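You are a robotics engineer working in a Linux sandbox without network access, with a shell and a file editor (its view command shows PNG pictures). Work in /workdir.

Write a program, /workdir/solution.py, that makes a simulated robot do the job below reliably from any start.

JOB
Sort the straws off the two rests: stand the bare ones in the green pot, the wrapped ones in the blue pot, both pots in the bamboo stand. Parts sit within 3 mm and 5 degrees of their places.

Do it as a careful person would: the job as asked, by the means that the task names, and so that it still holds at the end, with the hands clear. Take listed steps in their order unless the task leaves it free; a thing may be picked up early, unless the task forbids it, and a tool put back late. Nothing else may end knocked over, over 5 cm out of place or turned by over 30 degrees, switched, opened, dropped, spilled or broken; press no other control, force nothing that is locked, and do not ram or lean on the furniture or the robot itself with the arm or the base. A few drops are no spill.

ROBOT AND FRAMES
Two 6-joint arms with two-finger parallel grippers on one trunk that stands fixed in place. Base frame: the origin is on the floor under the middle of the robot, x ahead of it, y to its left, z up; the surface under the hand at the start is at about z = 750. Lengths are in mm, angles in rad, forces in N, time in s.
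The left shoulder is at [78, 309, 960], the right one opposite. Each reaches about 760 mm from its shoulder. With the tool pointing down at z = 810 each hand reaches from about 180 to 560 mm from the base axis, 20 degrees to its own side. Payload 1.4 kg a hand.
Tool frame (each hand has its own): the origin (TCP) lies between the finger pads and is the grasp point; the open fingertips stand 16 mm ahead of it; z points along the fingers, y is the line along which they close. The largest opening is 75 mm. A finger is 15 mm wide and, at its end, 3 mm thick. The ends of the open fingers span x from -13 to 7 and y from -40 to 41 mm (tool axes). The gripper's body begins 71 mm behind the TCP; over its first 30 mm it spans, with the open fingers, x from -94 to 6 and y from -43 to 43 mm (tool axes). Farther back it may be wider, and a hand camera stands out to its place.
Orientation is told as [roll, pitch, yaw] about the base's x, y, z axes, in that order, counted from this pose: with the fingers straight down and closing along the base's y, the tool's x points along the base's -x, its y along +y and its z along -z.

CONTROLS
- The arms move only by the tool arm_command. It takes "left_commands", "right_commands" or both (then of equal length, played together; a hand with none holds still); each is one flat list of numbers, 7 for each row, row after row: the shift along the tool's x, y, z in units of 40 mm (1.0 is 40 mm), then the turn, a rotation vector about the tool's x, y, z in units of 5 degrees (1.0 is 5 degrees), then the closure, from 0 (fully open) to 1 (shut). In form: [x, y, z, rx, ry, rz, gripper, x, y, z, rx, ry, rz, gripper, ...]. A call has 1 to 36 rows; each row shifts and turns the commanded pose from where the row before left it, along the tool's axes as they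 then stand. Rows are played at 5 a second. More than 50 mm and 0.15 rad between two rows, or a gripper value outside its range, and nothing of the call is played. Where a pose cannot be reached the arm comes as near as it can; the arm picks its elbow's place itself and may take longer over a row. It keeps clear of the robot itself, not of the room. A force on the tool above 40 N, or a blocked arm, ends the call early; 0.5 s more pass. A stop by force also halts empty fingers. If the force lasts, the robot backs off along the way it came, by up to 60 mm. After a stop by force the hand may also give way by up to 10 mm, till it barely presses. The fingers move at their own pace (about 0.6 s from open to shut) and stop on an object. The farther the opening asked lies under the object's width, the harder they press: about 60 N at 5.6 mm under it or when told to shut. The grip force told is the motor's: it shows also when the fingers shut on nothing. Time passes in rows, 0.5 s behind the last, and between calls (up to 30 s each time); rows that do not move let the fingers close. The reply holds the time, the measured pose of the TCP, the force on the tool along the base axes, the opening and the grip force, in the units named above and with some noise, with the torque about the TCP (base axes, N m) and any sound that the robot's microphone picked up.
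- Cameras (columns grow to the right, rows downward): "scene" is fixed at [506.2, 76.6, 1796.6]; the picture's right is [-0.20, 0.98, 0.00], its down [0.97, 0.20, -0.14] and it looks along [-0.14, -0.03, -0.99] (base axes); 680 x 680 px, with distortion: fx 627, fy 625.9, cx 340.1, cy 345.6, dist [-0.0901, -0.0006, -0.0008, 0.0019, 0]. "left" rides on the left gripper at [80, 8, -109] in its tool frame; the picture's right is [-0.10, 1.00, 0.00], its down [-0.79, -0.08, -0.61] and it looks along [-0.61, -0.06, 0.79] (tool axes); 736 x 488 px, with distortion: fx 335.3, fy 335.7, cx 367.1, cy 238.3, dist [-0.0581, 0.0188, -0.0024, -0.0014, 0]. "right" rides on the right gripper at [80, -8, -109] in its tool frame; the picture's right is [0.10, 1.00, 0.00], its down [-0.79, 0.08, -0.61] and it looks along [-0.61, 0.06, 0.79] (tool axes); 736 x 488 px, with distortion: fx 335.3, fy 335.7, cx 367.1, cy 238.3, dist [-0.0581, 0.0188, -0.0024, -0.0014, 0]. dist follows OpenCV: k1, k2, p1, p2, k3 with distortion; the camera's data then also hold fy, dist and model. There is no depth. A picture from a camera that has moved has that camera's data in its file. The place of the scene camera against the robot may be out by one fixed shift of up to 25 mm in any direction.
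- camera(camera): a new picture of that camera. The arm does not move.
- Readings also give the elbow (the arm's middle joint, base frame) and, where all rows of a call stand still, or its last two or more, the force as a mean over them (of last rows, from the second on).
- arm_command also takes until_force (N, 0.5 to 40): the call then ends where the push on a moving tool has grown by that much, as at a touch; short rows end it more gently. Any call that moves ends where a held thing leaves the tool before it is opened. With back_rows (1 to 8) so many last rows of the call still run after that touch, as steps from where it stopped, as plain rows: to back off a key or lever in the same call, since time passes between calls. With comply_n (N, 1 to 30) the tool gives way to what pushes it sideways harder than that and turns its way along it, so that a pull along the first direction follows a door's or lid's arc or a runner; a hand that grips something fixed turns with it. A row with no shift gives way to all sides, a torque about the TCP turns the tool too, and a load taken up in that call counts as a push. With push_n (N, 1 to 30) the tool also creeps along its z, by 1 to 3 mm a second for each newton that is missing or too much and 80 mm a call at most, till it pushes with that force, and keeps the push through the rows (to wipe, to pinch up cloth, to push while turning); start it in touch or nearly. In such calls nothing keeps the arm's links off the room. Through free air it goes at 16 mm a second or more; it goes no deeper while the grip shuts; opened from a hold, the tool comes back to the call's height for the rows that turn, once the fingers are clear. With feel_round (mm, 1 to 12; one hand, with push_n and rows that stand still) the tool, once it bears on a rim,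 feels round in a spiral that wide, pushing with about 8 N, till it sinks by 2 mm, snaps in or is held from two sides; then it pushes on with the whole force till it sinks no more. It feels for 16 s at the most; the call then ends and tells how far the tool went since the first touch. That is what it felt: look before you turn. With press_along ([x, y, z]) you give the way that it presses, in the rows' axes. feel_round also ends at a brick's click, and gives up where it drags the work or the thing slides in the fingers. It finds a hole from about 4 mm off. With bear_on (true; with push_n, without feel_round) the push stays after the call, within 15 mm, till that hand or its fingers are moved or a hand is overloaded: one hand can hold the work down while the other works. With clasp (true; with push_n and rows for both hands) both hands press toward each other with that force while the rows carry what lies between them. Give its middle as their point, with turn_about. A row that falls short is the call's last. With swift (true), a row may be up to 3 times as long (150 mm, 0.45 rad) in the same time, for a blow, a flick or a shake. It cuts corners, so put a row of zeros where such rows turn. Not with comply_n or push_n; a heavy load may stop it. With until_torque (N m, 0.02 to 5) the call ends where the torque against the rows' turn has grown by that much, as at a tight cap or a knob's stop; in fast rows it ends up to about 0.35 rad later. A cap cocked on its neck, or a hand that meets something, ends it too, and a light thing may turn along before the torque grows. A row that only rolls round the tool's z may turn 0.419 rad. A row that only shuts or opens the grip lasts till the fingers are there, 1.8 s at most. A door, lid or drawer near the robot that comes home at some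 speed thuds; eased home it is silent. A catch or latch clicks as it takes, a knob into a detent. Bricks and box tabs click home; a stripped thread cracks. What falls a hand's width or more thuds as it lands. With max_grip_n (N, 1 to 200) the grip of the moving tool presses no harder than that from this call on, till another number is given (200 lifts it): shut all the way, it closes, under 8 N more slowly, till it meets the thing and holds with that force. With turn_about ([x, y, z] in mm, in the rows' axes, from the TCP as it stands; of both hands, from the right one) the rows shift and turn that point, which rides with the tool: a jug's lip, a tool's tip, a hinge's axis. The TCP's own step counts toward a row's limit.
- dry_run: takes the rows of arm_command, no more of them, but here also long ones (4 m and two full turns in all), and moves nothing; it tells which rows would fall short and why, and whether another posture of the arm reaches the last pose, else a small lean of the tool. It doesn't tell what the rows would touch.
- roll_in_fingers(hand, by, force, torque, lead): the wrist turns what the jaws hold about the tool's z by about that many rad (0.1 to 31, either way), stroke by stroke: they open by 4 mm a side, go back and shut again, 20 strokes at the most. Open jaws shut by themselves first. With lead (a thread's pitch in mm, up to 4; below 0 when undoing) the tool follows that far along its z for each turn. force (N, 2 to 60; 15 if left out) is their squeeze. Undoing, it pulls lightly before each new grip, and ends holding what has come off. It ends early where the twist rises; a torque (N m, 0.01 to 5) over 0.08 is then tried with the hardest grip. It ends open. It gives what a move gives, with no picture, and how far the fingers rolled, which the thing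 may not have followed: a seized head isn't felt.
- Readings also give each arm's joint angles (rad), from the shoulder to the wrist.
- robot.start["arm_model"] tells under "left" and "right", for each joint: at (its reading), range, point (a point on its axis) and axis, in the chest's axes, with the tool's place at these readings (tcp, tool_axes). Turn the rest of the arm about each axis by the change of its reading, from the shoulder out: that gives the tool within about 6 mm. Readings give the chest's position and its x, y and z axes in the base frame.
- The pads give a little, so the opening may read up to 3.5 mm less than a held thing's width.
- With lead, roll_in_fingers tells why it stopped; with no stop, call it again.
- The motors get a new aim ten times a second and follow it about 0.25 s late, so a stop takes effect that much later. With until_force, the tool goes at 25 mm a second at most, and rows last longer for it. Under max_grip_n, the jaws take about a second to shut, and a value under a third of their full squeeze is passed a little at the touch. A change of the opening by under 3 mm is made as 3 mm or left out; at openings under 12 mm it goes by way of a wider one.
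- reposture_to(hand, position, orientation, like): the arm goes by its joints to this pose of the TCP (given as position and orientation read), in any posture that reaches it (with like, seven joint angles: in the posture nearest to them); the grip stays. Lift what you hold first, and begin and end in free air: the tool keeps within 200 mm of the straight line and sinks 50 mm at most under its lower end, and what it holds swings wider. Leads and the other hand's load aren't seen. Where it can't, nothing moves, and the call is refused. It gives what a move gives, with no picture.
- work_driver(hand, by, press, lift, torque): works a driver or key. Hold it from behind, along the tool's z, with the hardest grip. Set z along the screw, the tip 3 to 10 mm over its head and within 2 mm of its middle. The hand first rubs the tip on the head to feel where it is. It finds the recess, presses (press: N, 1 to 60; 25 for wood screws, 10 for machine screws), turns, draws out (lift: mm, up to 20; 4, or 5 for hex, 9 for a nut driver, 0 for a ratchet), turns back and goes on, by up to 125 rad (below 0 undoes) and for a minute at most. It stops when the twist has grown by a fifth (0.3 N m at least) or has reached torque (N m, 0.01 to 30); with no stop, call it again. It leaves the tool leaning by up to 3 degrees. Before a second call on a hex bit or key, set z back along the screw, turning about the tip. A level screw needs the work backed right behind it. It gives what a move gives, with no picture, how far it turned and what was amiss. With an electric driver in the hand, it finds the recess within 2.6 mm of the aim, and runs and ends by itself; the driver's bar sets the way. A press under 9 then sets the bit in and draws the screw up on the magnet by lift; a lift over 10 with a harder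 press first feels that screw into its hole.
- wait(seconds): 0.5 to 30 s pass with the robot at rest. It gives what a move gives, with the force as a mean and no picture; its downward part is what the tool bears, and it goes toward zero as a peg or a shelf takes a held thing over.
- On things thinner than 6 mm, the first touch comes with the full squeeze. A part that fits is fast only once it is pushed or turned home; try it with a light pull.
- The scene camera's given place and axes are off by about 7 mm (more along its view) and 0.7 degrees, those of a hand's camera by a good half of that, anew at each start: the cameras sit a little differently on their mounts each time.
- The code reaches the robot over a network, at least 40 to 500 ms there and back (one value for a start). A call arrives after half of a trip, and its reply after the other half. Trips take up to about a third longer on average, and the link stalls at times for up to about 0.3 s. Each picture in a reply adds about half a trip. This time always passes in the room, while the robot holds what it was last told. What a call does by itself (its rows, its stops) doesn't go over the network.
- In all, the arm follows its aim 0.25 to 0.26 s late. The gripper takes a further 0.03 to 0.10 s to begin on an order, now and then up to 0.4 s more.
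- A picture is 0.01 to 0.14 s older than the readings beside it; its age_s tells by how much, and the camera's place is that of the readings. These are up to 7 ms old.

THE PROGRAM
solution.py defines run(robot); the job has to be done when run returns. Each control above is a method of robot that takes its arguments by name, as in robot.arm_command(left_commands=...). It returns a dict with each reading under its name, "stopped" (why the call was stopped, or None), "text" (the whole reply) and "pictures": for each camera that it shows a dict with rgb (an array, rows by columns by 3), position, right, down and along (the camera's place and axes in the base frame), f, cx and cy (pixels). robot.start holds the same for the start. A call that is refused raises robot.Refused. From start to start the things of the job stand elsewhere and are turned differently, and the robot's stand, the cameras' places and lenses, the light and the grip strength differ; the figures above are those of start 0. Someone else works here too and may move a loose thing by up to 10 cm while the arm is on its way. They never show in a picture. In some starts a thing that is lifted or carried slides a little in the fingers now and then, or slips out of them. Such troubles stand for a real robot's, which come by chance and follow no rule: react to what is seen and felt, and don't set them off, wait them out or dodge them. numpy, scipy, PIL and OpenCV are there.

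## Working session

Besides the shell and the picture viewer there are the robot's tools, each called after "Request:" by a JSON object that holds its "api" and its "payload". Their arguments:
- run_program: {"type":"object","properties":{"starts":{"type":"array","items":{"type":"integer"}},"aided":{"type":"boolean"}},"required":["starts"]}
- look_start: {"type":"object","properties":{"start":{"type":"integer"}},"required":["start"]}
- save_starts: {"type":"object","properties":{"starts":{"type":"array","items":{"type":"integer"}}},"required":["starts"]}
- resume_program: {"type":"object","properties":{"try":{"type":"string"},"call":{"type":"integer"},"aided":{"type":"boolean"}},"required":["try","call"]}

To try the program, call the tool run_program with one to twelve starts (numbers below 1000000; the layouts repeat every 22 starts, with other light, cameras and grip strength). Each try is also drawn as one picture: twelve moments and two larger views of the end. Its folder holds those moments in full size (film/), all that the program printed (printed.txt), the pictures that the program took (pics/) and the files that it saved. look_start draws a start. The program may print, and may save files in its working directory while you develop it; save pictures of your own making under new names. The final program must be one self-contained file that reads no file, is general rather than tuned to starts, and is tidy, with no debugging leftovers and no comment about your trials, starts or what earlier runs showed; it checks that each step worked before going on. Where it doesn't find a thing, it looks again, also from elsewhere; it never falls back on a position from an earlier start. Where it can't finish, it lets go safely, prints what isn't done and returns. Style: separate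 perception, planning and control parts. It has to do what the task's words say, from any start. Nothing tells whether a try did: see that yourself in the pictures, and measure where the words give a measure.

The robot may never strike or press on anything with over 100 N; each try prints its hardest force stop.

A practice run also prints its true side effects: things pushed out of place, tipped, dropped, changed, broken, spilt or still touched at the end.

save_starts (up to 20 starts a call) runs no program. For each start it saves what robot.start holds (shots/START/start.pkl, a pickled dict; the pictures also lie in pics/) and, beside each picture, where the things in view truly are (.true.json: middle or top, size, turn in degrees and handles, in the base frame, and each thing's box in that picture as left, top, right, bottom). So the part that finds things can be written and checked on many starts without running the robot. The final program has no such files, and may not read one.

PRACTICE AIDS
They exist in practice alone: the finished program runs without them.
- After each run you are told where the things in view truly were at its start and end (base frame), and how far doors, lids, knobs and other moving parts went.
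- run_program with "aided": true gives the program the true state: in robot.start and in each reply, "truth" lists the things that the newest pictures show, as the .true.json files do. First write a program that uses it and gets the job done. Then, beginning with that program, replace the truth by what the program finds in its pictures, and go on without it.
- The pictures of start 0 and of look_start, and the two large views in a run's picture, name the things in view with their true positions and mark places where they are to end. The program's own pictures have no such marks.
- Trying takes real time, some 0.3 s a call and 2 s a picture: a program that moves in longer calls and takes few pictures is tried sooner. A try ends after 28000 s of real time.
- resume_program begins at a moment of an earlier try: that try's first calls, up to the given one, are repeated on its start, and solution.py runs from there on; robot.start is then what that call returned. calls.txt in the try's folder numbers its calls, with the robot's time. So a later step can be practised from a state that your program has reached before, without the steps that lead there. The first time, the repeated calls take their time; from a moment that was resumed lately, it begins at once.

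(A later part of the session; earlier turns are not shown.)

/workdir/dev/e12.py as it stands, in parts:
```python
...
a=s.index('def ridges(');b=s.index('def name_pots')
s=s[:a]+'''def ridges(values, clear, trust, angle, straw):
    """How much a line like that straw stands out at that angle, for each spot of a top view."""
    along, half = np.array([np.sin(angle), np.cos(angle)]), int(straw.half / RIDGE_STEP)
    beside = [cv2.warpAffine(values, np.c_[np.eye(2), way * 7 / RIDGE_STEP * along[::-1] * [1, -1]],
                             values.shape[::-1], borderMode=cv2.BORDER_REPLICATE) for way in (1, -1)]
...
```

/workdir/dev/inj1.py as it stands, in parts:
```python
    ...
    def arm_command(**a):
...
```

```bash
cd /workdir/runs/037_start3002; cat calls.txt | sed -n 30,90p | awk '{printf "%s %s %s;",$1,$2,substr($4,1,1)}'; echo; cat calls.txt | sed -n 440,530p | awk '{printf "%s %s %s;",$1,$2,substr($4,1,1)}'; echo; ls pics | grep png | tr '\n' ' ' | sed 's/.png//g' | cut -c1-600;  ls pics | grep png | tail -42| tr '\n' ' ' | sed 's/.png//g'; cd ../../dev; sed -n '/^POT_/p' src/*.py; sed -n '/^def pot_grip/,/^def pot_holds/p' src/4_planning.py
```

```text
30 56.1 c;31 59.1 a;32 59.2 c;33 65.0 a;34 71.9 a;35 77.6 a;36 77.7 c;37 79.7 a;38 79.8 c;39 81.6 a;40 81.6 c;41 83.0 a;42 84.9 a;43 86.2 a;44 87.4 a;45 89.2 a;46 91.8 a;47 94.1 a;48 96.8 a;49 96.8 c;50 96.9 c;51 98.9 a;52 100.0 a;53 101.2 a;54 102.4 a;55 103.6 a;56 103.7 c;57 103.8 c;58 105.7 a;59 106.9 a;60 108.1 a;61 109.5 a;62 109.5 c;63 109.7 c;64 111.7 a;65 115.1 a;66 115.2 c;67 115.7 c;68 119.4 a;69 121.8 a;70 126.7 a;71 126.8 c;72 128.6 a;73 130.0 a;74 131.4 a;75 134.2 a;76 136.6 a;77 143.4 a;78 143.5 c;79 143.6 c;80 145.9 a;81 146.0 c;82 148.1 a;83 148.2 c;84 148.3 c;85 150.6 a;86 152.4 a;87 160.8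 a;88 160.8 c;89 162.7 a;90 164.1 a;
440 854.7 a;441 862.9 a;442 864.1 a;443 864.2 c;444 885.9 a;445 892.1 a;446 892.2 c;447 893.7 a;448 893.8 c;449 895.1 a;450 895.1 c;451 897.1 a;452 897.2 c;453 898.9 a;454 899.0 c;455 900.4 a;456 902.1 a;457 903.9 a;458 906.2 a;459 908.9 a;460 910.1 a;461 913.9 a;462 914.0 c;463 914.1 c;464 916.6 a;465 918.0 a;466 918.1 c;467 918.2 c;468 921.3 a;469 921.3 c;470 921.5 c;471 923.2 a;472 923.3 c;473 923.4 c;474 926.0 a;475 929.4 a;476 929.5 c;477 930.0 c;478 934.6 a;479 934.7 c;480 936.2 a;481 936.2 c;482 937.8 a;483 944.7 a;484 947.2 a;485 947.3 c;486 948.8 a;487 948.9 c;488 950.4 a;489 950.4 c;490 951.9 a;491 952.0 c;492 953.9 a;493 954.0 c;494 955.8 a;495 955.8 c;496 957.8 a;497 959.0 a;498 960.1 a;499 961.3 a;500 962.5 a;501 964.4 a;502 965.6 a;503 966.8 a;504 969.8 a;505 971.9 a;506 973.1 a;507 978.1 a;508 978.2 c;509 978.3 c;510 980.0 a;511 981.1 a;512 982.3 a;513 983.7 a;514 983.8 c;515 983.9 c;516 986.0 a;517 986.1 c;518 986.2 c;519 988.9 a;520 988.9 c;521 989.0 c;522 991.6 a;523 995.2 a;524 995.3 c;525 995.7 c;526 997.7 a;527 1005.7 a;528 1011.5 a;529 1011.6 c;
000_left 000_right 000_scene 001_left 003_left 006_left 008_left 009_right 012_right 014_right 017_right 018_scene 021_left 023_left 026_left 028_left 032_right 035_right 037_right 040_right 047_left 049_left 051_left 063_left 064_right 071_left 072_right 078_left 079_right 083_left 084_right 089_left 098_left 099_right 102_scene 104_left 105_right 110_left 118_left 119_right 122_scene 124_left 125_right 130_left 131_scene 140_left 141_right 143_scene 145_left 146_right 151_scene 153_left 154_scene 156_scene 164_left 170_left 178_scene 180_left 181_right 183_scene 185_left 186_right 192_right 
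464_right 473_right 474_left 476_scene 477_left 479_right 480_left 486_scene 489_scene 491_scene 493_right 495_right 497_right 505_right 506_left 509_right 510_left 512_right 513_left 515_right 516_left 519_right 520_left 522_scene 524_scene 528_scene 530_scene 532_scene 534_left 536_left 538_left 551_left 552_right 557_left 558_right 560_left 561_right 563_left 564_right 567_left 568_right 573_scene POT_GRIP_HEIGHT = 86.0
POT_STANDOFF = 58.0  # how far behind its grasp the open hand comes down beside a pot
POT_PADDING = 3.0  # further room left round a pot, which tips over easily
def pot_grip(pitch, short):
    """The pose of a pot in a tool that holds it from the side.

    Steep fingers stay farther back, as the rim is wider than they open; flat ones go higher, to keep the camera up.
    """
    short = max(short, FULL_GRIP[0] + 0.7 * (69 - pitch / DEG))
    return inverse(tool_pose([-short, 0, POT_GRIP_HEIGHT + 2 * max(pitch / DEG - 78, 0)], 0, pitch))


def carry_height(*places):
    """The height of a pot's foot on its way: just above the table, or above the stand if one of the places is there."""
    return TABLE + 15 + (Stand.HEIGHT if max(place[2] for place in places) > TABLE + 4 else 0)


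def pot_hold(held, place, heading, tip=0.0):
    """The tool's pose at which a pot with that pose in the tool stands at the place, upright or tipped forward."""
    grip = inverse(held)
    return shift(*place) @ turn("z", heading) @ turn("y", tip) @ turn("z", -bearing(grip[:3, 2])) @ grip


def pot_approach(hold):
    """The poses by which the open hand comes to a pot."""
    return [raised(backed_off(hold, POT_STANDOFF + 20), 90), raised(backed_off(hold, POT_STANDOFF), 40),
            backed_off(hold, POT_STANDOFF)]


def pot_exit(hold):
    """The poses by which the open hand leaves a pot: level at first, as the pot widens upward."""
    return [backed_off(hold, 18), raised(backed_off(hold, POT_STANDOFF), 40)]


def pot_setting(room, held, place, heading):
    """The hold that sets a pot down. If it has slid so that the hand would come too low, it is tipped a little."""
    holds = [pot_hold(held, place, heading, tip * DEG) for tip in range(9)]
    return next((hold for margin in (3, 1) for hold in holds if room.admits(sweep(hold, *pot_exit(hold))[:5], margin)), holds[0])


def pot_holds(world, hand, pot, held, place, margin):
```

View /workdir/runs/037_start3002/film.png

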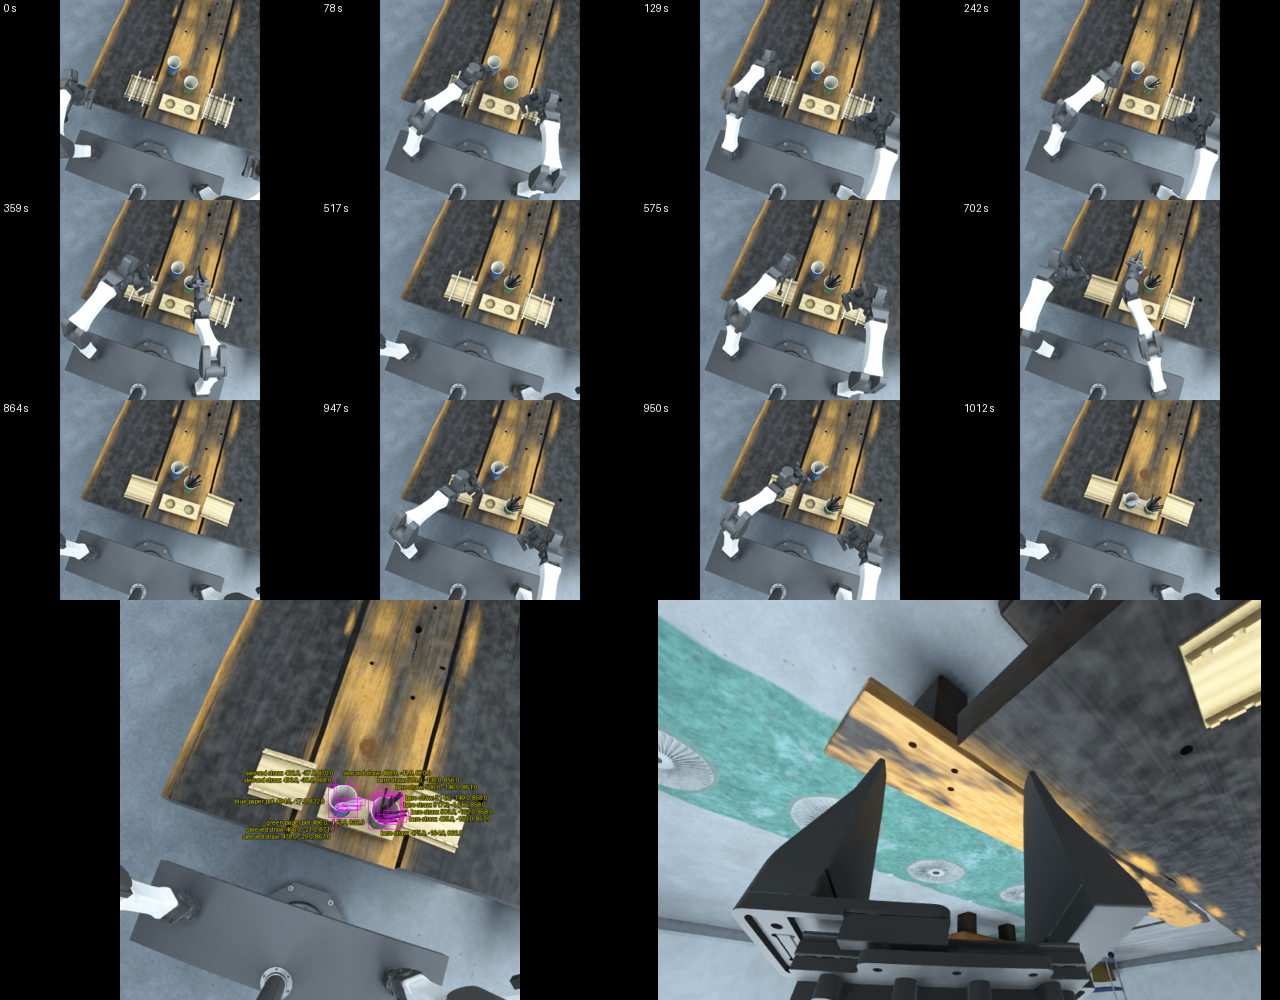

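```bash
cd /workdir; cat > solution.py <<'EOF'
def run(robot):
    s=robot.start
    print([l for l in s['text'].split('\n') if l.startswith(('left_pos','left_grip','left_fing','left_ori','left_force')) or not l.startswith(('left','right','chest'))],s.get('stopped'))
EOF
```

```text
(no output)
```

Request:
{"api": "resume_program", "payload": {"try": "037_start3002", "call": 68}}

```text
start 3002: the program ran to its end; ended at 119 s after 0 calls; force stops 0; side effects: none; picture: runs/038_start3002/film.png
truly, at the start (base frame, mm): green paper pot middle [630.0, -97.0, 824.0], turned -33.0 degrees; bare straw middle [541.0, 179.0, 771.0], turned -90.0 degrees; bare straw middle [535.0, 272.0, 771.0], turned -90.0 degrees; bare straw middle [557.0, -276.0, 771.0], turned -94.0 degrees; bare straw middle [551.0, -369.0, 771.0], turned -94.0 degrees; bare straw middle [531.0, 117.0, 771.0], turned -90.0 degrees; bare straw middle [565.0, -308.0, 771.0], turned -94.0 degrees; bare straw middle [527.0, 210.0, 771.0], turned -90.0 degrees; blue paper pot middle [726.0, 36.0, 824.0], turned -158.0 degrees; sleeved straw middle [541.0, 241.0, 772.0], turned -90.0 degrees; sleeved straw middle [564.0, -401.0, 772.0], turned -94.0 degrees; sleeved straw middle [534.0, 148.0, 772.0], turned -90.0 degrees; sleeved straw middle [574.0, -246.0, 772.0], turned -94.0 degrees; sleeved straw middle [564.0, -339.0, 772.0], turned -94.0 degrees; straw rest middle [535.0, 195.0, 761.0], turned -90.0 degrees
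truly, at the end (base frame, mm): green paper pot middle [630.0, -97.0, 824.0], turned -33.0 degrees; bare straw middle [541.0, 179.0, 771.0], turned -90.0 degrees; bare straw middle [535.0, 272.0, 771.0], turned -90.0 degrees; bare straw middle [557.0, -276.0, 771.0], turned -94.0 degrees; bare straw middle [531.0, 117.0, 771.0], turned -90.0 degrees; bare straw middle [565.0, -308.0, 771.0], turned -94.0 degrees; bare straw middle [527.0, 210.0, 771.0], turned -90.0 degrees; blue paper pot middle [697.0, 5.0, 824.0], turned -169.0 degrees; sleeved straw middle [541.0, 241.0, 772.0], turned -90.0 degrees; sleeved straw middle [534.0, 148.0, 772.0], turned -90.0 degrees; sleeved straw middle [574.0, -246.0, 772.0], turned -94.0 degrees; sleeved straw middle [564.0, -339.0, 772.0], turned -94.0 degrees; bamboo stand middle [495.0, -80.0, 765.0], turned -90.0 degrees; straw rest middle [562.0, -323.0, 761.0], turned -94.0 degrees; straw rest middle [535.0, 195.0, 761.0], turned -90.0 degrees
['clock: 119.4', 'left_position: [629.6, 51.9, 928.2]', 'left_orientation: [0.04, -1.051, -0.608]', 'left_force: [0.2, -0.5, 2.1]', 'left_grip_width: 74.5', 'left_finger_force: 0.0'] None
```

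```bash
cd /workdir/dev; python - <<'EOF'
import cv2,numpy as np
ims=[cv2.resize(cv2.imread('/workdir/runs/037_start3002/pics/%s.png'%n),None,fx=0.6,fy=0.6,interpolation=cv2.INTER_AREA) for n in '051_left 063_left 064_right 071_left 078_left 083_left 538_left 551_left 557_left 563_left 564_right 567_left'.split()]
cv2.imwrite('/workdir/view/a.png',np.vstack([np.hstack(ims[i:i+3]) for i in range(0,12,3)]))
EOF
```

```text
(no output)
```

View /workdir/view/a.png

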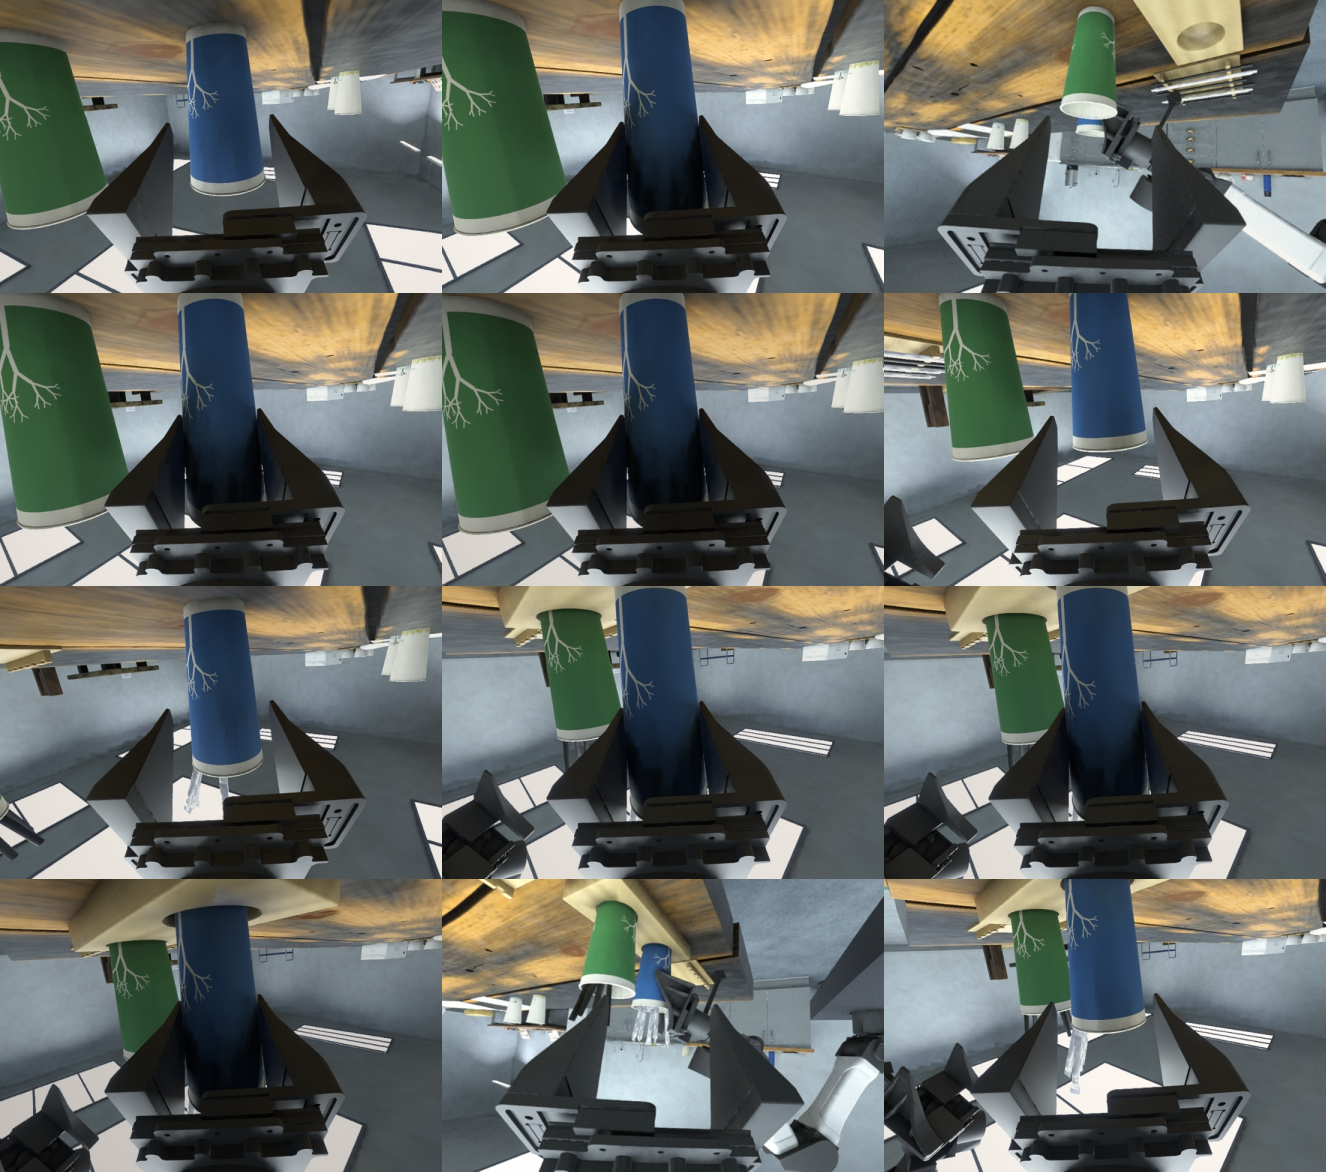

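Request:
{"api": "resume_program", "payload": {"try": "037_start3002", "call": 503}}

```text
start 3002: the program ran to its end; ended at 965 s after 0 calls; force stops 0; side effects: none; picture: runs/039_start3002/film.png
truly, at the start (base frame, mm): green paper pot middle [630.0, -97.0, 824.0], turned -33.0 degrees; bare straw middle [541.0, 179.0, 771.0], turned -90.0 degrees; bare straw middle [535.0, 272.0, 771.0], turned -90.0 degrees; bare straw middle [557.0, -276.0, 771.0], turned -94.0 degrees; bare straw middle [551.0, -369.0, 771.0], turned -94.0 degrees; bare straw middle [531.0, 117.0, 771.0], turned -90.0 degrees; bare straw middle [565.0, -308.0, 771.0], turned -94.0 degrees; bare straw middle [527.0, 210.0, 771.0], turned -90.0 degrees; blue paper pot middle [726.0, 36.0, 824.0], turned -158.0 degrees; sleeved straw middle [541.0, 241.0, 772.0], turned -90.0 degrees; sleeved straw middle [564.0, -401.0, 772.0], turned -94.0 degrees; sleeved straw middle [534.0, 148.0, 772.0], turned -90.0 degrees; sleeved straw middle [574.0, -246.0, 772.0], turned -94.0 degrees; sleeved straw middle [564.0, -339.0, 772.0], turned -94.0 degrees; straw rest middle [535.0, 195.0, 761.0], turned -90.0 degrees
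truly, at the end (base frame, mm): green paper pot middle [496.0, -142.0, 832.0], turned -33.0 degrees; bare straw middle [491.0, -161.0, 858.0], turned -119.0 degrees; bare straw middle [477.0, -162.0, 862.0], turned -127.0 degrees; bare straw middle [509.0, -142.0, 858.0], turned -43.0 degrees; bare straw middle [514.0, -133.0, 857.0], turned -79.0 degrees; bare straw middle [505.0, -162.0, 859.0], turned -119.0 degrees; bare straw middle [516.0, -144.0, 858.0], turned -75.0 degrees; bare straw middle [512.0, -156.0, 858.0], turned -130.0 degrees; blue paper pot middle [697.0, 5.0, 824.0], turned -169.0 degrees; sleeved straw middle [669.0, 5.0, 863.0], turned -113.0 degrees; sleeved straw middle [707.0, 19.0, 858.0], turned -146.0 degrees; sleeved straw middle [714.0, -14.0, 862.0], turned -119.0 degrees; sleeved straw middle [700.0, 19.0, 860.0], turned -114.0 degrees; sleeved straw middle [701.0, 27.0, 861.0], turned -113.0 degrees; bamboo stand middle [495.0, -80.0, 765.0], turned -90.0 degrees; straw rest middle [535.0, 195.0, 761.0], turned -90.0 degrees
['clock: 965.0', 'left_position: [694.3, 7.3, 828.2]', 'left_orientation: [0.066, -1.182, -0.639]', 'left_force: [-2.7, 1.0, 1.0]', 'left_grip_width: 74.5', 'left_finger_force: 0.0'] None
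```

Request:
{"api": "resume_program", "payload": {"try": "037_start3002", "call": 507}}

```text
start 3002: the program ran to its end; ended at 975 s after 0 calls; force stops 0; side effects: sort pot blue is still touched; picture: runs/040_start3002/film.png
truly, at the start (base frame, mm): green paper pot middle [630.0, -97.0, 824.0], turned -33.0 degrees; bare straw middle [541.0, 179.0, 771.0], turned -90.0 degrees; bare straw middle [535.0, 272.0, 771.0], turned -90.0 degrees; bare straw middle [557.0, -276.0, 771.0], turned -94.0 degrees; bare straw middle [551.0, -369.0, 771.0], turned -94.0 degrees; bare straw middle [531.0, 117.0, 771.0], turned -90.0 degrees; bare straw middle [565.0, -308.0, 771.0], turned -94.0 degrees; bare straw middle [527.0, 210.0, 771.0], turned -90.0 degrees; blue paper pot middle [726.0, 36.0, 824.0], turned -158.0 degrees; sleeved straw middle [541.0, 241.0, 772.0], turned -90.0 degrees; sleeved straw middle [564.0, -401.0, 772.0], turned -94.0 degrees; sleeved straw middle [534.0, 148.0, 772.0], turned -90.0 degrees; sleeved straw middle [574.0, -246.0, 772.0], turned -94.0 degrees; sleeved straw middle [564.0, -339.0, 772.0], turned -94.0 degrees; straw rest middle [535.0, 195.0, 761.0], turned -90.0 degrees
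truly, at the end (base frame, mm): green paper pot middle [496.0, -142.0, 832.0], turned -33.0 degrees; bare straw middle [491.0, -161.0, 858.0], turned -119.0 degrees; bare straw middle [477.0, -162.0, 862.0], turned -127.0 degrees; bare straw middle [509.0, -142.0, 858.0], turned -43.0 degrees; bare straw middle [514.0, -133.0, 857.0], turned -79.0 degrees; bare straw middle [505.0, -162.0, 859.0], turned -119.0 degrees; bare straw middle [516.0, -144.0, 858.0], turned -75.0 degrees; bare straw middle [512.0, -156.0, 858.0], turned -130.0 degrees; blue paper pot middle [496.0, -17.0, 867.0], turned -180.0 degrees; sleeved straw middle [471.0, -10.0, 907.0], turned -124.0 degrees; sleeved straw middle [510.0, -8.0, 903.0], turned -156.0 degrees; sleeved straw middle [510.0, -38.0, 905.0], turned -130.0 degrees; sleeved straw middle [503.0, -5.0, 904.0], turned -124.0 degrees; sleeved straw middle [498.0, 5.0, 905.0], turned -123.0 degrees; bamboo stand middle [495.0, -80.0, 765.0], turned -90.0 degrees; straw rest middle [535.0, 195.0, 761.0], turned -90.0 degrees
['clock: 975.3', 'left_position: [495.8, -10.9, 870.8]', 'left_orientation: [0.044, -1.184, -0.807]', 'left_force: [2.4, -1.2, 0.8]', 'left_grip_width: 60.9', 'left_finger_force: 3.3'] None
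```

Request:
{"api": "resume_program", "payload": {"try": "037_start3002", "call": 519}}

```text
start 3002: the program ran to its end; ended at 986 s after 0 calls; force stops 0; side effects: sort pot blue is still touched; picture: runs/041_start3002/film.png
truly, at the start (base frame, mm): green paper pot middle [630.0, -97.0, 824.0], turned -33.0 degrees; bare straw middle [541.0, 179.0, 771.0], turned -90.0 degrees; bare straw middle [535.0, 272.0, 771.0], turned -90.0 degrees; bare straw middle [557.0, -276.0, 771.0], turned -94.0 degrees; bare straw middle [551.0, -369.0, 771.0], turned -94.0 degrees; bare straw middle [531.0, 117.0, 771.0], turned -90.0 degrees; bare straw middle [565.0, -308.0, 771.0], turned -94.0 degrees; bare straw middle [527.0, 210.0, 771.0], turned -90.0 degrees; blue paper pot middle [726.0, 36.0, 824.0], turned -158.0 degrees; sleeved straw middle [541.0, 241.0, 772.0], turned -90.0 degrees; sleeved straw middle [564.0, -401.0, 772.0], turned -94.0 degrees; sleeved straw middle [534.0, 148.0, 772.0], turned -90.0 degrees; sleeved straw middle [574.0, -246.0, 772.0], turned -94.0 degrees; sleeved straw middle [564.0, -339.0, 772.0], turned -94.0 degrees; straw rest middle [535.0, 195.0, 761.0], turned -90.0 degrees
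truly, at the end (base frame, mm): green paper pot middle [496.0, -142.0, 832.0], turned -33.0 degrees; bare straw middle [491.0, -161.0, 858.0], turned -119.0 degrees; bare straw middle [477.0, -162.0, 862.0], turned -127.0 degrees; bare straw middle [509.0, -142.0, 858.0], turned -43.0 degrees; bare straw middle [514.0, -133.0, 857.0], turned -79.0 degrees; bare straw middle [505.0, -162.0, 859.0], turned -119.0 degrees; bare straw middle [516.0, -144.0, 858.0], turned -75.0 degrees; bare straw middle [512.0, -156.0, 858.0], turned -130.0 degrees; blue paper pot middle [495.0, -19.0, 833.0], turned -180.0 degrees; sleeved straw middle [469.0, -12.0, 874.0], turned -124.0 degrees; sleeved straw middle [508.0, -11.0, 869.0], turned -156.0 degrees; sleeved straw middle [509.0, -40.0, 871.0], turned -130.0 degrees; sleeved straw middle [502.0, -7.0, 870.0], turned -124.0 degrees; sleeved straw middle [497.0, 3.0, 872.0], turned -123.0 degrees; bamboo stand middle [495.0, -80.0, 765.0], turned -90.0 degrees; straw rest middle [535.0, 195.0, 761.0], turned -90.0 degrees
['clock: 986.1', 'left_position: [494.4, -12.5, 836.7]', 'left_orientation: [0.04, -1.164, -0.807]', 'left_force: [0.5, -0.5, 2.2]', 'left_grip_width: 60.9', 'left_finger_force: 3.3'] None
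```

Request:
{"api": "resume_program", "payload": {"try": "037_start3002", "call": 526}}

```text
start 3002: the program ran to its end; ended at 995 s after 0 calls; force stops 0; side effects: none; picture: runs/042_start3002/film.png
truly, at the start (base frame, mm): green paper pot middle [630.0, -97.0, 824.0], turned -33.0 degrees; bare straw middle [541.0, 179.0, 771.0], turned -90.0 degrees; bare straw middle [535.0, 272.0, 771.0], turned -90.0 degrees; bare straw middle [557.0, -276.0, 771.0], turned -94.0 degrees; bare straw middle [551.0, -369.0, 771.0], turned -94.0 degrees; bare straw middle [531.0, 117.0, 771.0], turned -90.0 degrees; bare straw middle [565.0, -308.0, 771.0], turned -94.0 degrees; bare straw middle [527.0, 210.0, 771.0], turned -90.0 degrees; blue paper pot middle [726.0, 36.0, 824.0], turned -158.0 degrees; sleeved straw middle [541.0, 241.0, 772.0], turned -90.0 degrees; sleeved straw middle [564.0, -401.0, 772.0], turned -94.0 degrees; sleeved straw middle [534.0, 148.0, 772.0], turned -90.0 degrees; sleeved straw middle [574.0, -246.0, 772.0], turned -94.0 degrees; sleeved straw middle [564.0, -339.0, 772.0], turned -94.0 degrees; straw rest middle [535.0, 195.0, 761.0], turned -90.0 degrees
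truly, at the end (base frame, mm): green paper pot middle [496.0, -142.0, 832.0], turned -33.0 degrees; bare straw middle [491.0, -161.0, 858.0], turned -119.0 degrees; bare straw middle [477.0, -162.0, 862.0], turned -127.0 degrees; bare straw middle [509.0, -142.0, 858.0], turned -43.0 degrees; bare straw middle [514.0, -133.0, 857.0], turned -79.0 degrees; bare straw middle [505.0, -162.0, 859.0], turned -119.0 degrees; bare straw middle [516.0, -144.0, 858.0], turned -75.0 degrees; bare straw middle [512.0, -156.0, 858.0], turned -130.0 degrees; blue paper pot middle [494.0, -18.0, 832.0], turned -180.0 degrees; sleeved straw middle [467.0, -22.0, 871.0], turned -124.0 degrees; sleeved straw middle [509.0, -9.0, 867.0], turned -155.0 degrees; sleeved straw middle [509.0, -38.0, 870.0], turned -130.0 degrees; sleeved straw middle [504.0, -3.0, 866.0], turned -124.0 degrees; sleeved straw middle [498.0, 6.0, 869.0], turned -124.0 degrees; bamboo stand middle [495.0, -80.0, 765.0], turned -90.0 degrees; straw rest middle [535.0, 195.0, 761.0], turned -90.0 degrees
['clock: 995.0', 'left_position: [444.5, 43.6, 926.5]', 'left_orientation: [0.038, -1.175, -0.798]', 'left_force: [1.6, -1.8, -0.7]', 'left_grip_width: 74.8', 'left_finger_force: 0.0'] None
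```

```bash
cd /workdir; cp dev/final_candidate.py solution.py; ls dev | tr '\n' ' '; echo; ls runs | cut -c1-3 | uniq -c | tr '\n' ' '; echo; for d in runs/0{0,1}*; do echo "$(basename $d) $(grep -h 'max_grip\|\.shut(' $d/solution.py | tr -s ' ' | tr '\n' '|' | cut -c1-200)"; done | awk '{k=$0; sub(/^[^ ]* /,"",k); if(k!=p) print; p=k}'; grep -ril "broken" runs/*/*.txt dev/*.md dev/*.txt 2>/dev/null
```

```text
audit.py ba.py base.py build.py chk.py e.py e1.py e10.py e11.py e12.py e13.py e14.py e2.py e3.py e4.py e40.py e41.py e42.py e43.py e44.py e45.py e46.py e47.py e48.py e49.py e5.py e50.py e51.py e52.py e53.py e54.py e6.py e7.py e8.py e9.py ed.py em.py em2.py ff.py final_candidate.py fz.py geo.py h_inj.py h_jam.py h_res.py h_tip.py harness.py inj1.py kin0.py lib.py lv.py mc.py mc1.py mkset.py mont.py notch.pkl o1.txt o2.txt peek.py r_bare.npy r_wrapped.npy res1.pkl res2.pkl s.sh scenes.pkl src src_v1 src_v2 src_v3 src_v4 src_v5 src_v6 src_v7 src_v8 sum.sh t1.py t10.py t10b.py t11.py t12.py t13.py t14.py t15.py t16.py t17.py t18.py t19.py t2.py t20.py t21.py t22.py t23.py t24.py t25.py t26.py t27.py t28.py t29.py t3.py t30.py t31.py t32.py t33.py t34.py t35.py t36.py t37.py t38.py t39.py t4.py t40.py t41.py t42.py t43.py t44.py t45.py t46.py t5.py t6.py t60.py t7.py t8.py t9.py trk.py v.py x1.py z.py 
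      1 003       1 004       3 005       1 006       6 007       2 008       6 009       8 010       4 011      11 012       1 013      12 014      12 015       2 016       4 017      12 018      12 019       3 020       1 021      12 022      12 023       1 024       1 025       1 026      12 027      12 028       1 029      12 030       1 031       1 032       1 033       1 034       2 035       1 036      11 037       1 038       1 039       1 040       1 041       1 042 
006_start15  self.play([self.command] * 5, max_grip_n=force)| arm.shut(8);log('width',arm.width,arm.reply[h+'_finger_force'])| arm.shut(8);log('width',arm.width,tr('pot'));w.put(pot,pot.pose,spread(2,2),arm.hand)
007_start1  self.play([self.command] * 5, max_grip_n=force)| arm.shut(6);log('width',arm.width,arm.reply[h+'_finger_force'])| arm.shut(4);log('width',arm.width,tr('pot'));w.put(pot,pot.pose,spread(.1,.1),arm.han
008_start1  self.play([self.command] * 5, max_grip_n=force)| arm.shut(5.0, 8)| arm.shut(0.0, 4)|
013_start93 
014_start100  self.play([self.command] * 5, max_grip_n=force)| arm.shut(5.0, 8)| arm.shut(0.0, 4)|grep: runs/003_start19/solution.py: No such file or directory
```

```bash
cd /workdir; cat > solution.py <<'EOF'
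def run(robot):
    def go(o,n=3,**k):
        r=robot.arm_command(left_commands=[0,0,0,0,0,0,1-o/75]*n,**k)
        print(o,k,r['clock'],r['left_grip_width'],r['left_finger_force'],[l for l in r['text'].split('\n') if not l.startswith(('left','right','chest','clock','truth'))])
    print(robot.start['left_grip_width'])
    go(75,1,max_grip_n=200)
    for o in (71.5,68,64.5,61):
        go(o,1);go(o,3)
    r=robot.camera(camera='left');print([t for t in r['truth'] if 'blue' in t['name']])
    go(75)
EOF
```

```text
(no output)
```

Request:
{"api": "resume_program", "payload": {"try": "037_start3002", "call": 45, "aided": true}}

```text
start 3002: the program ran to its end; ended at 101 s after 11 calls; force stops 0; side effects: none; picture: runs/043_start3002/film.png
truly, at the start (base frame, mm): green paper pot middle [630.0, -97.0, 824.0], turned -33.0 degrees; bare straw middle [541.0, 179.0, 771.0], turned -90.0 degrees; bare straw middle [535.0, 272.0, 771.0], turned -90.0 degrees; bare straw middle [557.0, -276.0, 771.0], turned -94.0 degrees; bare straw middle [551.0, -369.0, 771.0], turned -94.0 degrees; bare straw middle [531.0, 117.0, 771.0], turned -90.0 degrees; bare straw middle [565.0, -308.0, 771.0], turned -94.0 degrees; bare straw middle [527.0, 210.0, 771.0], turned -90.0 degrees; blue paper pot middle [726.0, 36.0, 824.0], turned -158.0 degrees; sleeved straw middle [541.0, 241.0, 772.0], turned -90.0 degrees; sleeved straw middle [564.0, -401.0, 772.0], turned -94.0 degrees; sleeved straw middle [534.0, 148.0, 772.0], turned -90.0 degrees; sleeved straw middle [574.0, -246.0, 772.0], turned -94.0 degrees; sleeved straw middle [564.0, -339.0, 772.0], turned -94.0 degrees; straw rest middle [535.0, 195.0, 761.0], turned -90.0 degrees
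truly, at the end (base frame, mm): green paper pot middle [630.0, -97.0, 824.0], turned -33.0 degrees; bare straw middle [541.0, 179.0, 771.0], turned -90.0 degrees; bare straw middle [535.0, 272.0, 771.0], turned -90.0 degrees; bare straw middle [557.0, -276.0, 771.0], turned -94.0 degrees; bare straw middle [531.0, 117.0, 771.0], turned -90.0 degrees; bare straw middle [565.0, -308.0, 771.0], turned -94.0 degrees; bare straw middle [527.0, 210.0, 771.0], turned -90.0 degrees; blue paper pot middle [726.0, 36.0, 824.0], turned -158.0 degrees; sleeved straw middle [541.0, 241.0, 772.0], turned -90.0 degrees; sleeved straw middle [534.0, 148.0, 772.0], turned -90.0 degrees; sleeved straw middle [574.0, -246.0, 772.0], turned -94.0 degrees; sleeved straw middle [564.0, -339.0, 772.0], turned -94.0 degrees; bamboo stand middle [495.0, -80.0, 765.0], turned -90.0 degrees; straw rest middle [562.0, -323.0, 761.0], turned -94.0 degrees; straw rest middle [535.0, 195.0, 761.0], turned -90.0 degrees
75.1
75 {'max_grip_n': 200} 90.0 75.1 0.1 []
71.5 {} 90.8 71.1 0.8 []
71.5 {} 92.0 71.1 0.7 []
68 {} 93.5 67.3 1.2 ['stopped in row 1 (left hand): the held thing left the tool; the commanded pose is now the measured one']
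68 {} 94.7 67.3 2.1 []
64.5 {} 95.7 63.9 2.7 ['stopped in row 1 (left hand): the held thing left the tool; the commanded pose is now the measured one']
64.5 {} 96.9 63.9 3.2 []
61 {} 98.0 60.9 4.9 ['stopped in row 1 (left hand): the held thing left the tool; the commanded pose is now the measured one']
61 {} 99.1 60.9 5.4 []
[{'name': 'blue paper pot', 'centre': [726.0, 36.0, 824.0], 'size': [82.0, 82.0, 148.0], 'yaw': -158.0, 'tilt': 0, 'foot_top_z': [750.0, 898.0]}]
75 {} 100.7 74.8 0.1 []
```

```bash
cd /workdir; cat > solution.py <<'EOF'
def run(robot):
    def go(o,n=3,**k):
        r=robot.arm_command(left_commands=[0,0,0,0,0,0,1-o/75]*n,**k)
        print(o,k,r['clock'],r['left_grip_width'],r['left_finger_force'],[l[:60] for l in r['text'].split('\n') if not l.startswith(('left','right','chest','clock','truth'))])
    go(75,1,max_grip_n=200)
    for o in (71.5,68,64.5,61,57.5,54):
        go(o,1);go(o,3)
    go(75)
EOF
```

```text
(no output)
```

Request:
{"api": "resume_program", "payload": {"try": "037_start3002", "call": 45}}

```text
start 3002: the program ran to its end; ended at 106 s after 14 calls; force stops 0; side effects: sort pot blue broken; picture: runs/044_start3002/film.png
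truly, at the start (base frame, mm): green paper pot middle [630.0, -97.0, 824.0], turned -33.0 degrees; bare straw middle [541.0, 179.0, 771.0], turned -90.0 degrees; bare straw middle [535.0, 272.0, 771.0], turned -90.0 degrees; bare straw middle [557.0, -276.0, 771.0], turned -94.0 degrees; bare straw middle [551.0, -369.0, 771.0], turned -94.0 degrees; bare straw middle [531.0, 117.0, 771.0], turned -90.0 degrees; bare straw middle [565.0, -308.0, 771.0], turned -94.0 degrees; bare straw middle [527.0, 210.0, 771.0], turned -90.0 degrees; blue paper pot middle [726.0, 36.0, 824.0], turned -158.0 degrees; sleeved straw middle [541.0, 241.0, 772.0], turned -90.0 degrees; sleeved straw middle [564.0, -401.0, 772.0], turned -94.0 degrees; sleeved straw middle [534.0, 148.0, 772.0], turned -90.0 degrees; sleeved straw middle [574.0, -246.0, 772.0], turned -94.0 degrees; sleeved straw middle [564.0, -339.0, 772.0], turned -94.0 degrees; straw rest middle [535.0, 195.0, 761.0], turned -90.0 degrees
truly, at the end (base frame, mm): green paper pot middle [630.0, -97.0, 824.0], turned -33.0 degrees; bare straw middle [541.0, 179.0, 771.0], turned -90.0 degrees; bare straw middle [535.0, 272.0, 771.0], turned -90.0 degrees; bare straw middle [557.0, -276.0, 771.0], turned -94.0 degrees; bare straw middle [531.0, 117.0, 771.0], turned -90.0 degrees; bare straw middle [565.0, -308.0, 771.0], turned -94.0 degrees; bare straw middle [527.0, 210.0, 771.0], turned -90.0 degrees; blue paper pot middle [726.0, 36.0, 824.0], turned -159.0 degrees; sleeved straw middle [541.0, 241.0, 772.0], turned -90.0 degrees; sleeved straw middle [534.0, 148.0, 772.0], turned -90.0 degrees; sleeved straw middle [574.0, -246.0, 772.0], turned -94.0 degrees; sleeved straw middle [564.0, -339.0, 772.0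], turned -94.0 degrees; bamboo stand middle [495.0, -80.0, 765.0], turned -90.0 degrees; straw rest middle [562.0, -323.0, 761.0], turned -94.0 degrees; straw rest middle [535.0, 195.0, 761.0], turned -90.0 degrees
75 {'max_grip_n': 200} 90.0 75.1 0.1 []
71.5 {} 90.8 71.1 0.8 []
71.5 {} 92.0 71.1 0.7 []
68 {} 93.5 67.3 1.2 ['stopped in row 1 (left hand): the held thing left the tool; ']
68 {} 94.7 67.3 2.1 []
64.5 {} 95.7 63.9 2.7 ['stopped in row 1 (left hand): the held thing left the tool; ']
64.5 {} 96.9 63.9 3.2 []
61 {} 98.0 60.9 4.9 ['stopped in row 1 (left hand): the held thing left the tool; ']
61 {} 99.1 60.9 5.4 []
57.5 {} 100.3 57.5 3.5 ['heard: crack', 'stopped in row 1 (left hand): the held thing left the tool; ']
57.5 {} 102.0 57.5 0.4 []
54 {} 103.1 53.7 4.8 ['stopped in row 1 (left hand): the held thing left the tool; ']
54 {} 104.3 53.7 5.0 []
75 {} 105.7 74.5 0.0 []
```

```bash
cd /workdir; cat > solution.py <<'EOF'
def run(robot):
    def go(o,n=3,**k):
        r=robot.arm_command(left_commands=[0,0,0,0,0,0,1-o/75]*n,**k)
        print(o,k,r['clock'],r['left_grip_width'],r['left_finger_force'],[l[:60] for l in r['text'].split('\n') if not l.startswith(('left','right','chest','clock','truth'))])
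    go(75,1,max_grip_n=200)
    for o in (61,):
        go(o,1);go(o,3)
    go(75)
EOF
```

```text
(no output)
```

Request:
{"api": "resume_program", "payload": {"try": "037_start3002", "call": 45}}

```text
start 3002: the program ran to its end; ended at 94 s after 4 calls; force stops 0; side effects: none; picture: runs/045_start3002/film.png
truly, at the start (base frame, mm): green paper pot middle [630.0, -97.0, 824.0], turned -33.0 degrees; bare straw middle [541.0, 179.0, 771.0], turned -90.0 degrees; bare straw middle [535.0, 272.0, 771.0], turned -90.0 degrees; bare straw middle [557.0, -276.0, 771.0], turned -94.0 degrees; bare straw middle [551.0, -369.0, 771.0], turned -94.0 degrees; bare straw middle [531.0, 117.0, 771.0], turned -90.0 degrees; bare straw middle [565.0, -308.0, 771.0], turned -94.0 degrees; bare straw middle [527.0, 210.0, 771.0], turned -90.0 degrees; blue paper pot middle [726.0, 36.0, 824.0], turned -158.0 degrees; sleeved straw middle [541.0, 241.0, 772.0], turned -90.0 degrees; sleeved straw middle [564.0, -401.0, 772.0], turned -94.0 degrees; sleeved straw middle [534.0, 148.0, 772.0], turned -90.0 degrees; sleeved straw middle [574.0, -246.0, 772.0], turned -94.0 degrees; sleeved straw middle [564.0, -339.0, 772.0], turned -94.0 degrees; straw rest middle [535.0, 195.0, 761.0], turned -90.0 degrees
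truly, at the end (base frame, mm): green paper pot middle [630.0, -97.0, 824.0], turned -33.0 degrees; bare straw middle [541.0, 179.0, 771.0], turned -90.0 degrees; bare straw middle [535.0, 272.0, 771.0], turned -90.0 degrees; bare straw middle [557.0, -276.0, 771.0], turned -94.0 degrees; bare straw middle [531.0, 117.0, 771.0], turned -90.0 degrees; bare straw middle [565.0, -308.0, 771.0], turned -94.0 degrees; bare straw middle [527.0, 210.0, 771.0], turned -90.0 degrees; blue paper pot middle [726.0, 35.0, 824.0], turned -158.0 degrees; sleeved straw middle [541.0, 241.0, 772.0], turned -90.0 degrees; sleeved straw middle [534.0, 148.0, 772.0], turned -90.0 degrees; sleeved straw middle [574.0, -246.0, 772.0], turned -94.0 degrees; sleeved straw middle [564.0, -339.0, 772.0], turned -94.0 degrees; bamboo stand middle [495.0, -80.0, 765.0], turned -90.0 degrees; straw rest middle [562.0, -323.0, 761.0], turned -94.0 degrees; straw rest middle [535.0, 195.0, 761.0], turned -90.0 degrees
75 {'max_grip_n': 200} 90.0 75.1 0.1 []
61 {} 91.0 61.9 4.4 []
61 {} 92.2 61.9 4.3 []
75 {} 93.5 74.8 0.1 []
```

```bash
cd /workdir; grep -l crack runs/*/dev.txt; grep -h -B1 -A3 "shut" runs/016_start15/dev.txt | tail -12 | cut -c1-150; cat > solution.py <<'EOF'
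def run(robot):
    def go(o,n=3,**k):
        r=robot.arm_command(left_commands=[0,0,0,0,0,0,1-o/75]*n,**k)
        return '%.1f/%.1f%s'%(r['left_grip_width'],r['left_finger_force'],[l[:60] for l in r['text'].split('\n') if not l.startswith(('left','right','chest','clock','truth'))] or '')
    for cap in (4,8,200):
        for o in (65,64.3,63.7,63):
          for rep in range(2):
            print(cap,o,go(o,5,max_grip_n=cap),go(o),go(o,10),go(75))
EOF
```

```text
--
  141 right green_pot=0.98 true-est [-0.5  3.7 -0.2] tilt 0/0.0
  shut 149 0.0 0.0
TROUBLE 149 the grasp of the green pot failed
TIP 32 [648.3 -73.2 750. ] ('right', np.float64(64.0))
RECOVER 149
--
  160 right green_pot=0.98 true-est [ 0.5  3.6 -0.2] tilt 0/0.0
  shut 164 0.0 0.1
TROUBLE 164 the grasp of the green pot failed
RECOVER 164
cpu 52 calls 168
```

Request:
{"api": "resume_program", "payload": {"try": "037_start3002", "call": 45}}

```text
start 3002: the program ran to its end; ended at 258 s after 96 calls; force stops 0; side effects: none; picture: runs/046_start3002/film.png
truly, at the start (base frame, mm): green paper pot middle [630.0, -97.0, 824.0], turned -33.0 degrees; bare straw middle [541.0, 179.0, 771.0], turned -90.0 degrees; bare straw middle [535.0, 272.0, 771.0], turned -90.0 degrees; bare straw middle [557.0, -276.0, 771.0], turned -94.0 degrees; bare straw middle [551.0, -369.0, 771.0], turned -94.0 degrees; bare straw middle [531.0, 117.0, 771.0], turned -90.0 degrees; bare straw middle [565.0, -308.0, 771.0], turned -94.0 degrees; bare straw middle [527.0, 210.0, 771.0], turned -90.0 degrees; blue paper pot middle [726.0, 36.0, 824.0], turned -158.0 degrees; sleeved straw middle [541.0, 241.0, 772.0], turned -90.0 degrees; sleeved straw middle [564.0, -401.0, 772.0],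 turned -94.0 degrees; sleeved straw middle [534.0, 148.0, 772.0], turned -90.0 degrees; sleeved straw middle [574.0, -246.0, 772.0], turned -94.0 degrees; sleeved straw middle [564.0, -339.0, 772.0], turned -94.0 degrees; straw rest middle [535.0, 195.0, 761.0], turned -90.0 degrees
truly, at the end (base frame, mm): green paper pot middle [630.0, -97.0, 824.0], turned -33.0 degrees; bare straw middle [541.0, 179.0, 771.0], turned -90.0 degrees; bare straw middle [535.0, 272.0, 771.0], turned -90.0 degrees; bare straw middle [557.0, -276.0, 771.0], turned -94.0 degrees; bare straw middle [531.0, 117.0, 771.0], turned -90.0 degrees; bare straw middle [565.0, -308.0, 771.0], turned -94.0 degrees; bare straw middle [527.0, 210.0, 771.0], turned -90.0 degrees; blue paper pot middle [725.0, 36.0, 824.0], turned -157.0 degrees; sleeved straw middle [541.0, 241.0, 772.0], turned -90.0 degrees; sleeved straw middle [534.0, 148.0, 772.0], turned -90.0 degrees; sleeved straw middle [574.0, -246.0, 772.0], turned -94.0 degrees; sleeved straw middle [564.0, -339.0, 772.0], turned -94.0 degrees; bamboo stand middle [495.0, -80.0, 765.0], turned -90.0 degrees; straw rest middle [562.0, -323.0, 761.0], turned -94.0 degrees; straw rest middle [535.0, 195.0, 761.0], turned -90.0 degrees
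4 65 65.3/1.8['stopped in row 5 (left hand): the held thing left the tool; '] 64.9/1.7['stopped in row 1 (left hand): the held thing left the tool; '] 64.9/2.1 75.1/0.0
4 65 65.6/1.5['stopped in row 5 (left hand): the held thing left the tool; '] 65.3/1.6 65.3/1.9 75.1/0.2
4 64.3 62.9/6.3['stopped in row 5 (left hand): the held thing left the tool; '] 64.3/0.4 64.6/2.1 75.1/0.1
4 64.3 64.6/1.2['stopped in row 5 (left hand): the held thing left the tool; '] 64.6/1.8 64.6/1.4 74.5/0.0
4 63.7 63.6/0.2['stopped in row 5 (left hand): the held thing left the tool; '] 64.3/1.6 64.3/1.9 75.1/0.1
4 63.7 62.2/3.1['stopped in row 5 (left hand): the held thing left the tool; '] 62.2/3.4 62.2/2.3 75.1/0.2
4 63 63.6/2.2 63.6/2.5 63.6/2.7 75.1/0.0
4 63 63.9/2.5 63.9/2.0 63.9/2.7 74.8/0.1
8 65 64.6/1.8['stopped in row 5 (left hand): the held thing left the tool; '] 64.6/1.6 64.6/1.5 74.5/0.1
8 65 64.6/1.9['stopped in row 5 (left hand): the held thing left the tool; '] 64.6/2.1 64.6/2.6 75.1/0.1
8 64.3 63.6/2.7['stopped in row 5 (left hand): the held thing left the tool; '] 63.6/1.8 63.6/2.5 74.5/0.0
8 64.3 64.6/1.6 64.6/1.9 64.6/2.2 74.5/0.1
8 63.7 57.8/4.9['stopped in row 5 (left hand): the held thing left the tool; '] 63.9/1.9 63.9/1.9 74.8/0.1
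8 63.7 63.6/2.2['stopped in row 5 (left hand): the held thing left the tool; '] 63.6/2.2 63.6/2.0 75.1/0.1
8 63 61.5/6.0['stopped in row 5 (left hand): the held thing left the tool; '] 63.2/2.2 63.2/1.7 75.1/0.1
8 63 62.6/2.2['stopped in row 5 (left hand): the held thing left the tool; '] 62.6/2.3 62.6/2.1 74.8/0.1
200 65 64.9/0.8['stopped in row 5 (left hand): the held thing left the tool; '] 64.9/2.1 64.9/1.3 75.1/0.2
200 65 65.3/1.5 65.3/1.4 65.3/1.6 75.1/0.0
200 64.3 64.3/1.7['stopped in row 5 (left hand): the held thing left the tool; '] 64.3/1.9 64.3/1.4 75.1/0.0
200 64.3 64.3/1.3['stopped in row 5 (left hand): the held thing left the tool; '] 64.3/1.4 64.3/1.6 75.1/0.1
200 63.7 62.2/3.5['stopped in row 2 (left hand): the held thing left the tool; '] 62.2/2.6 62.2/2.8 75.1/0.0
200 63.7 63.9/0.0['stopped in row 2 (left hand): the held thing left the tool; '] 63.6/1.7 63.6/1.2 74.8/0.0
200 63 63.2/2.6 63.2/2.6 63.2/2.5 75.1/0.0
200 63 63.6/2.9 63.6/3.1 63.6/2.4 75.1/0.1
```

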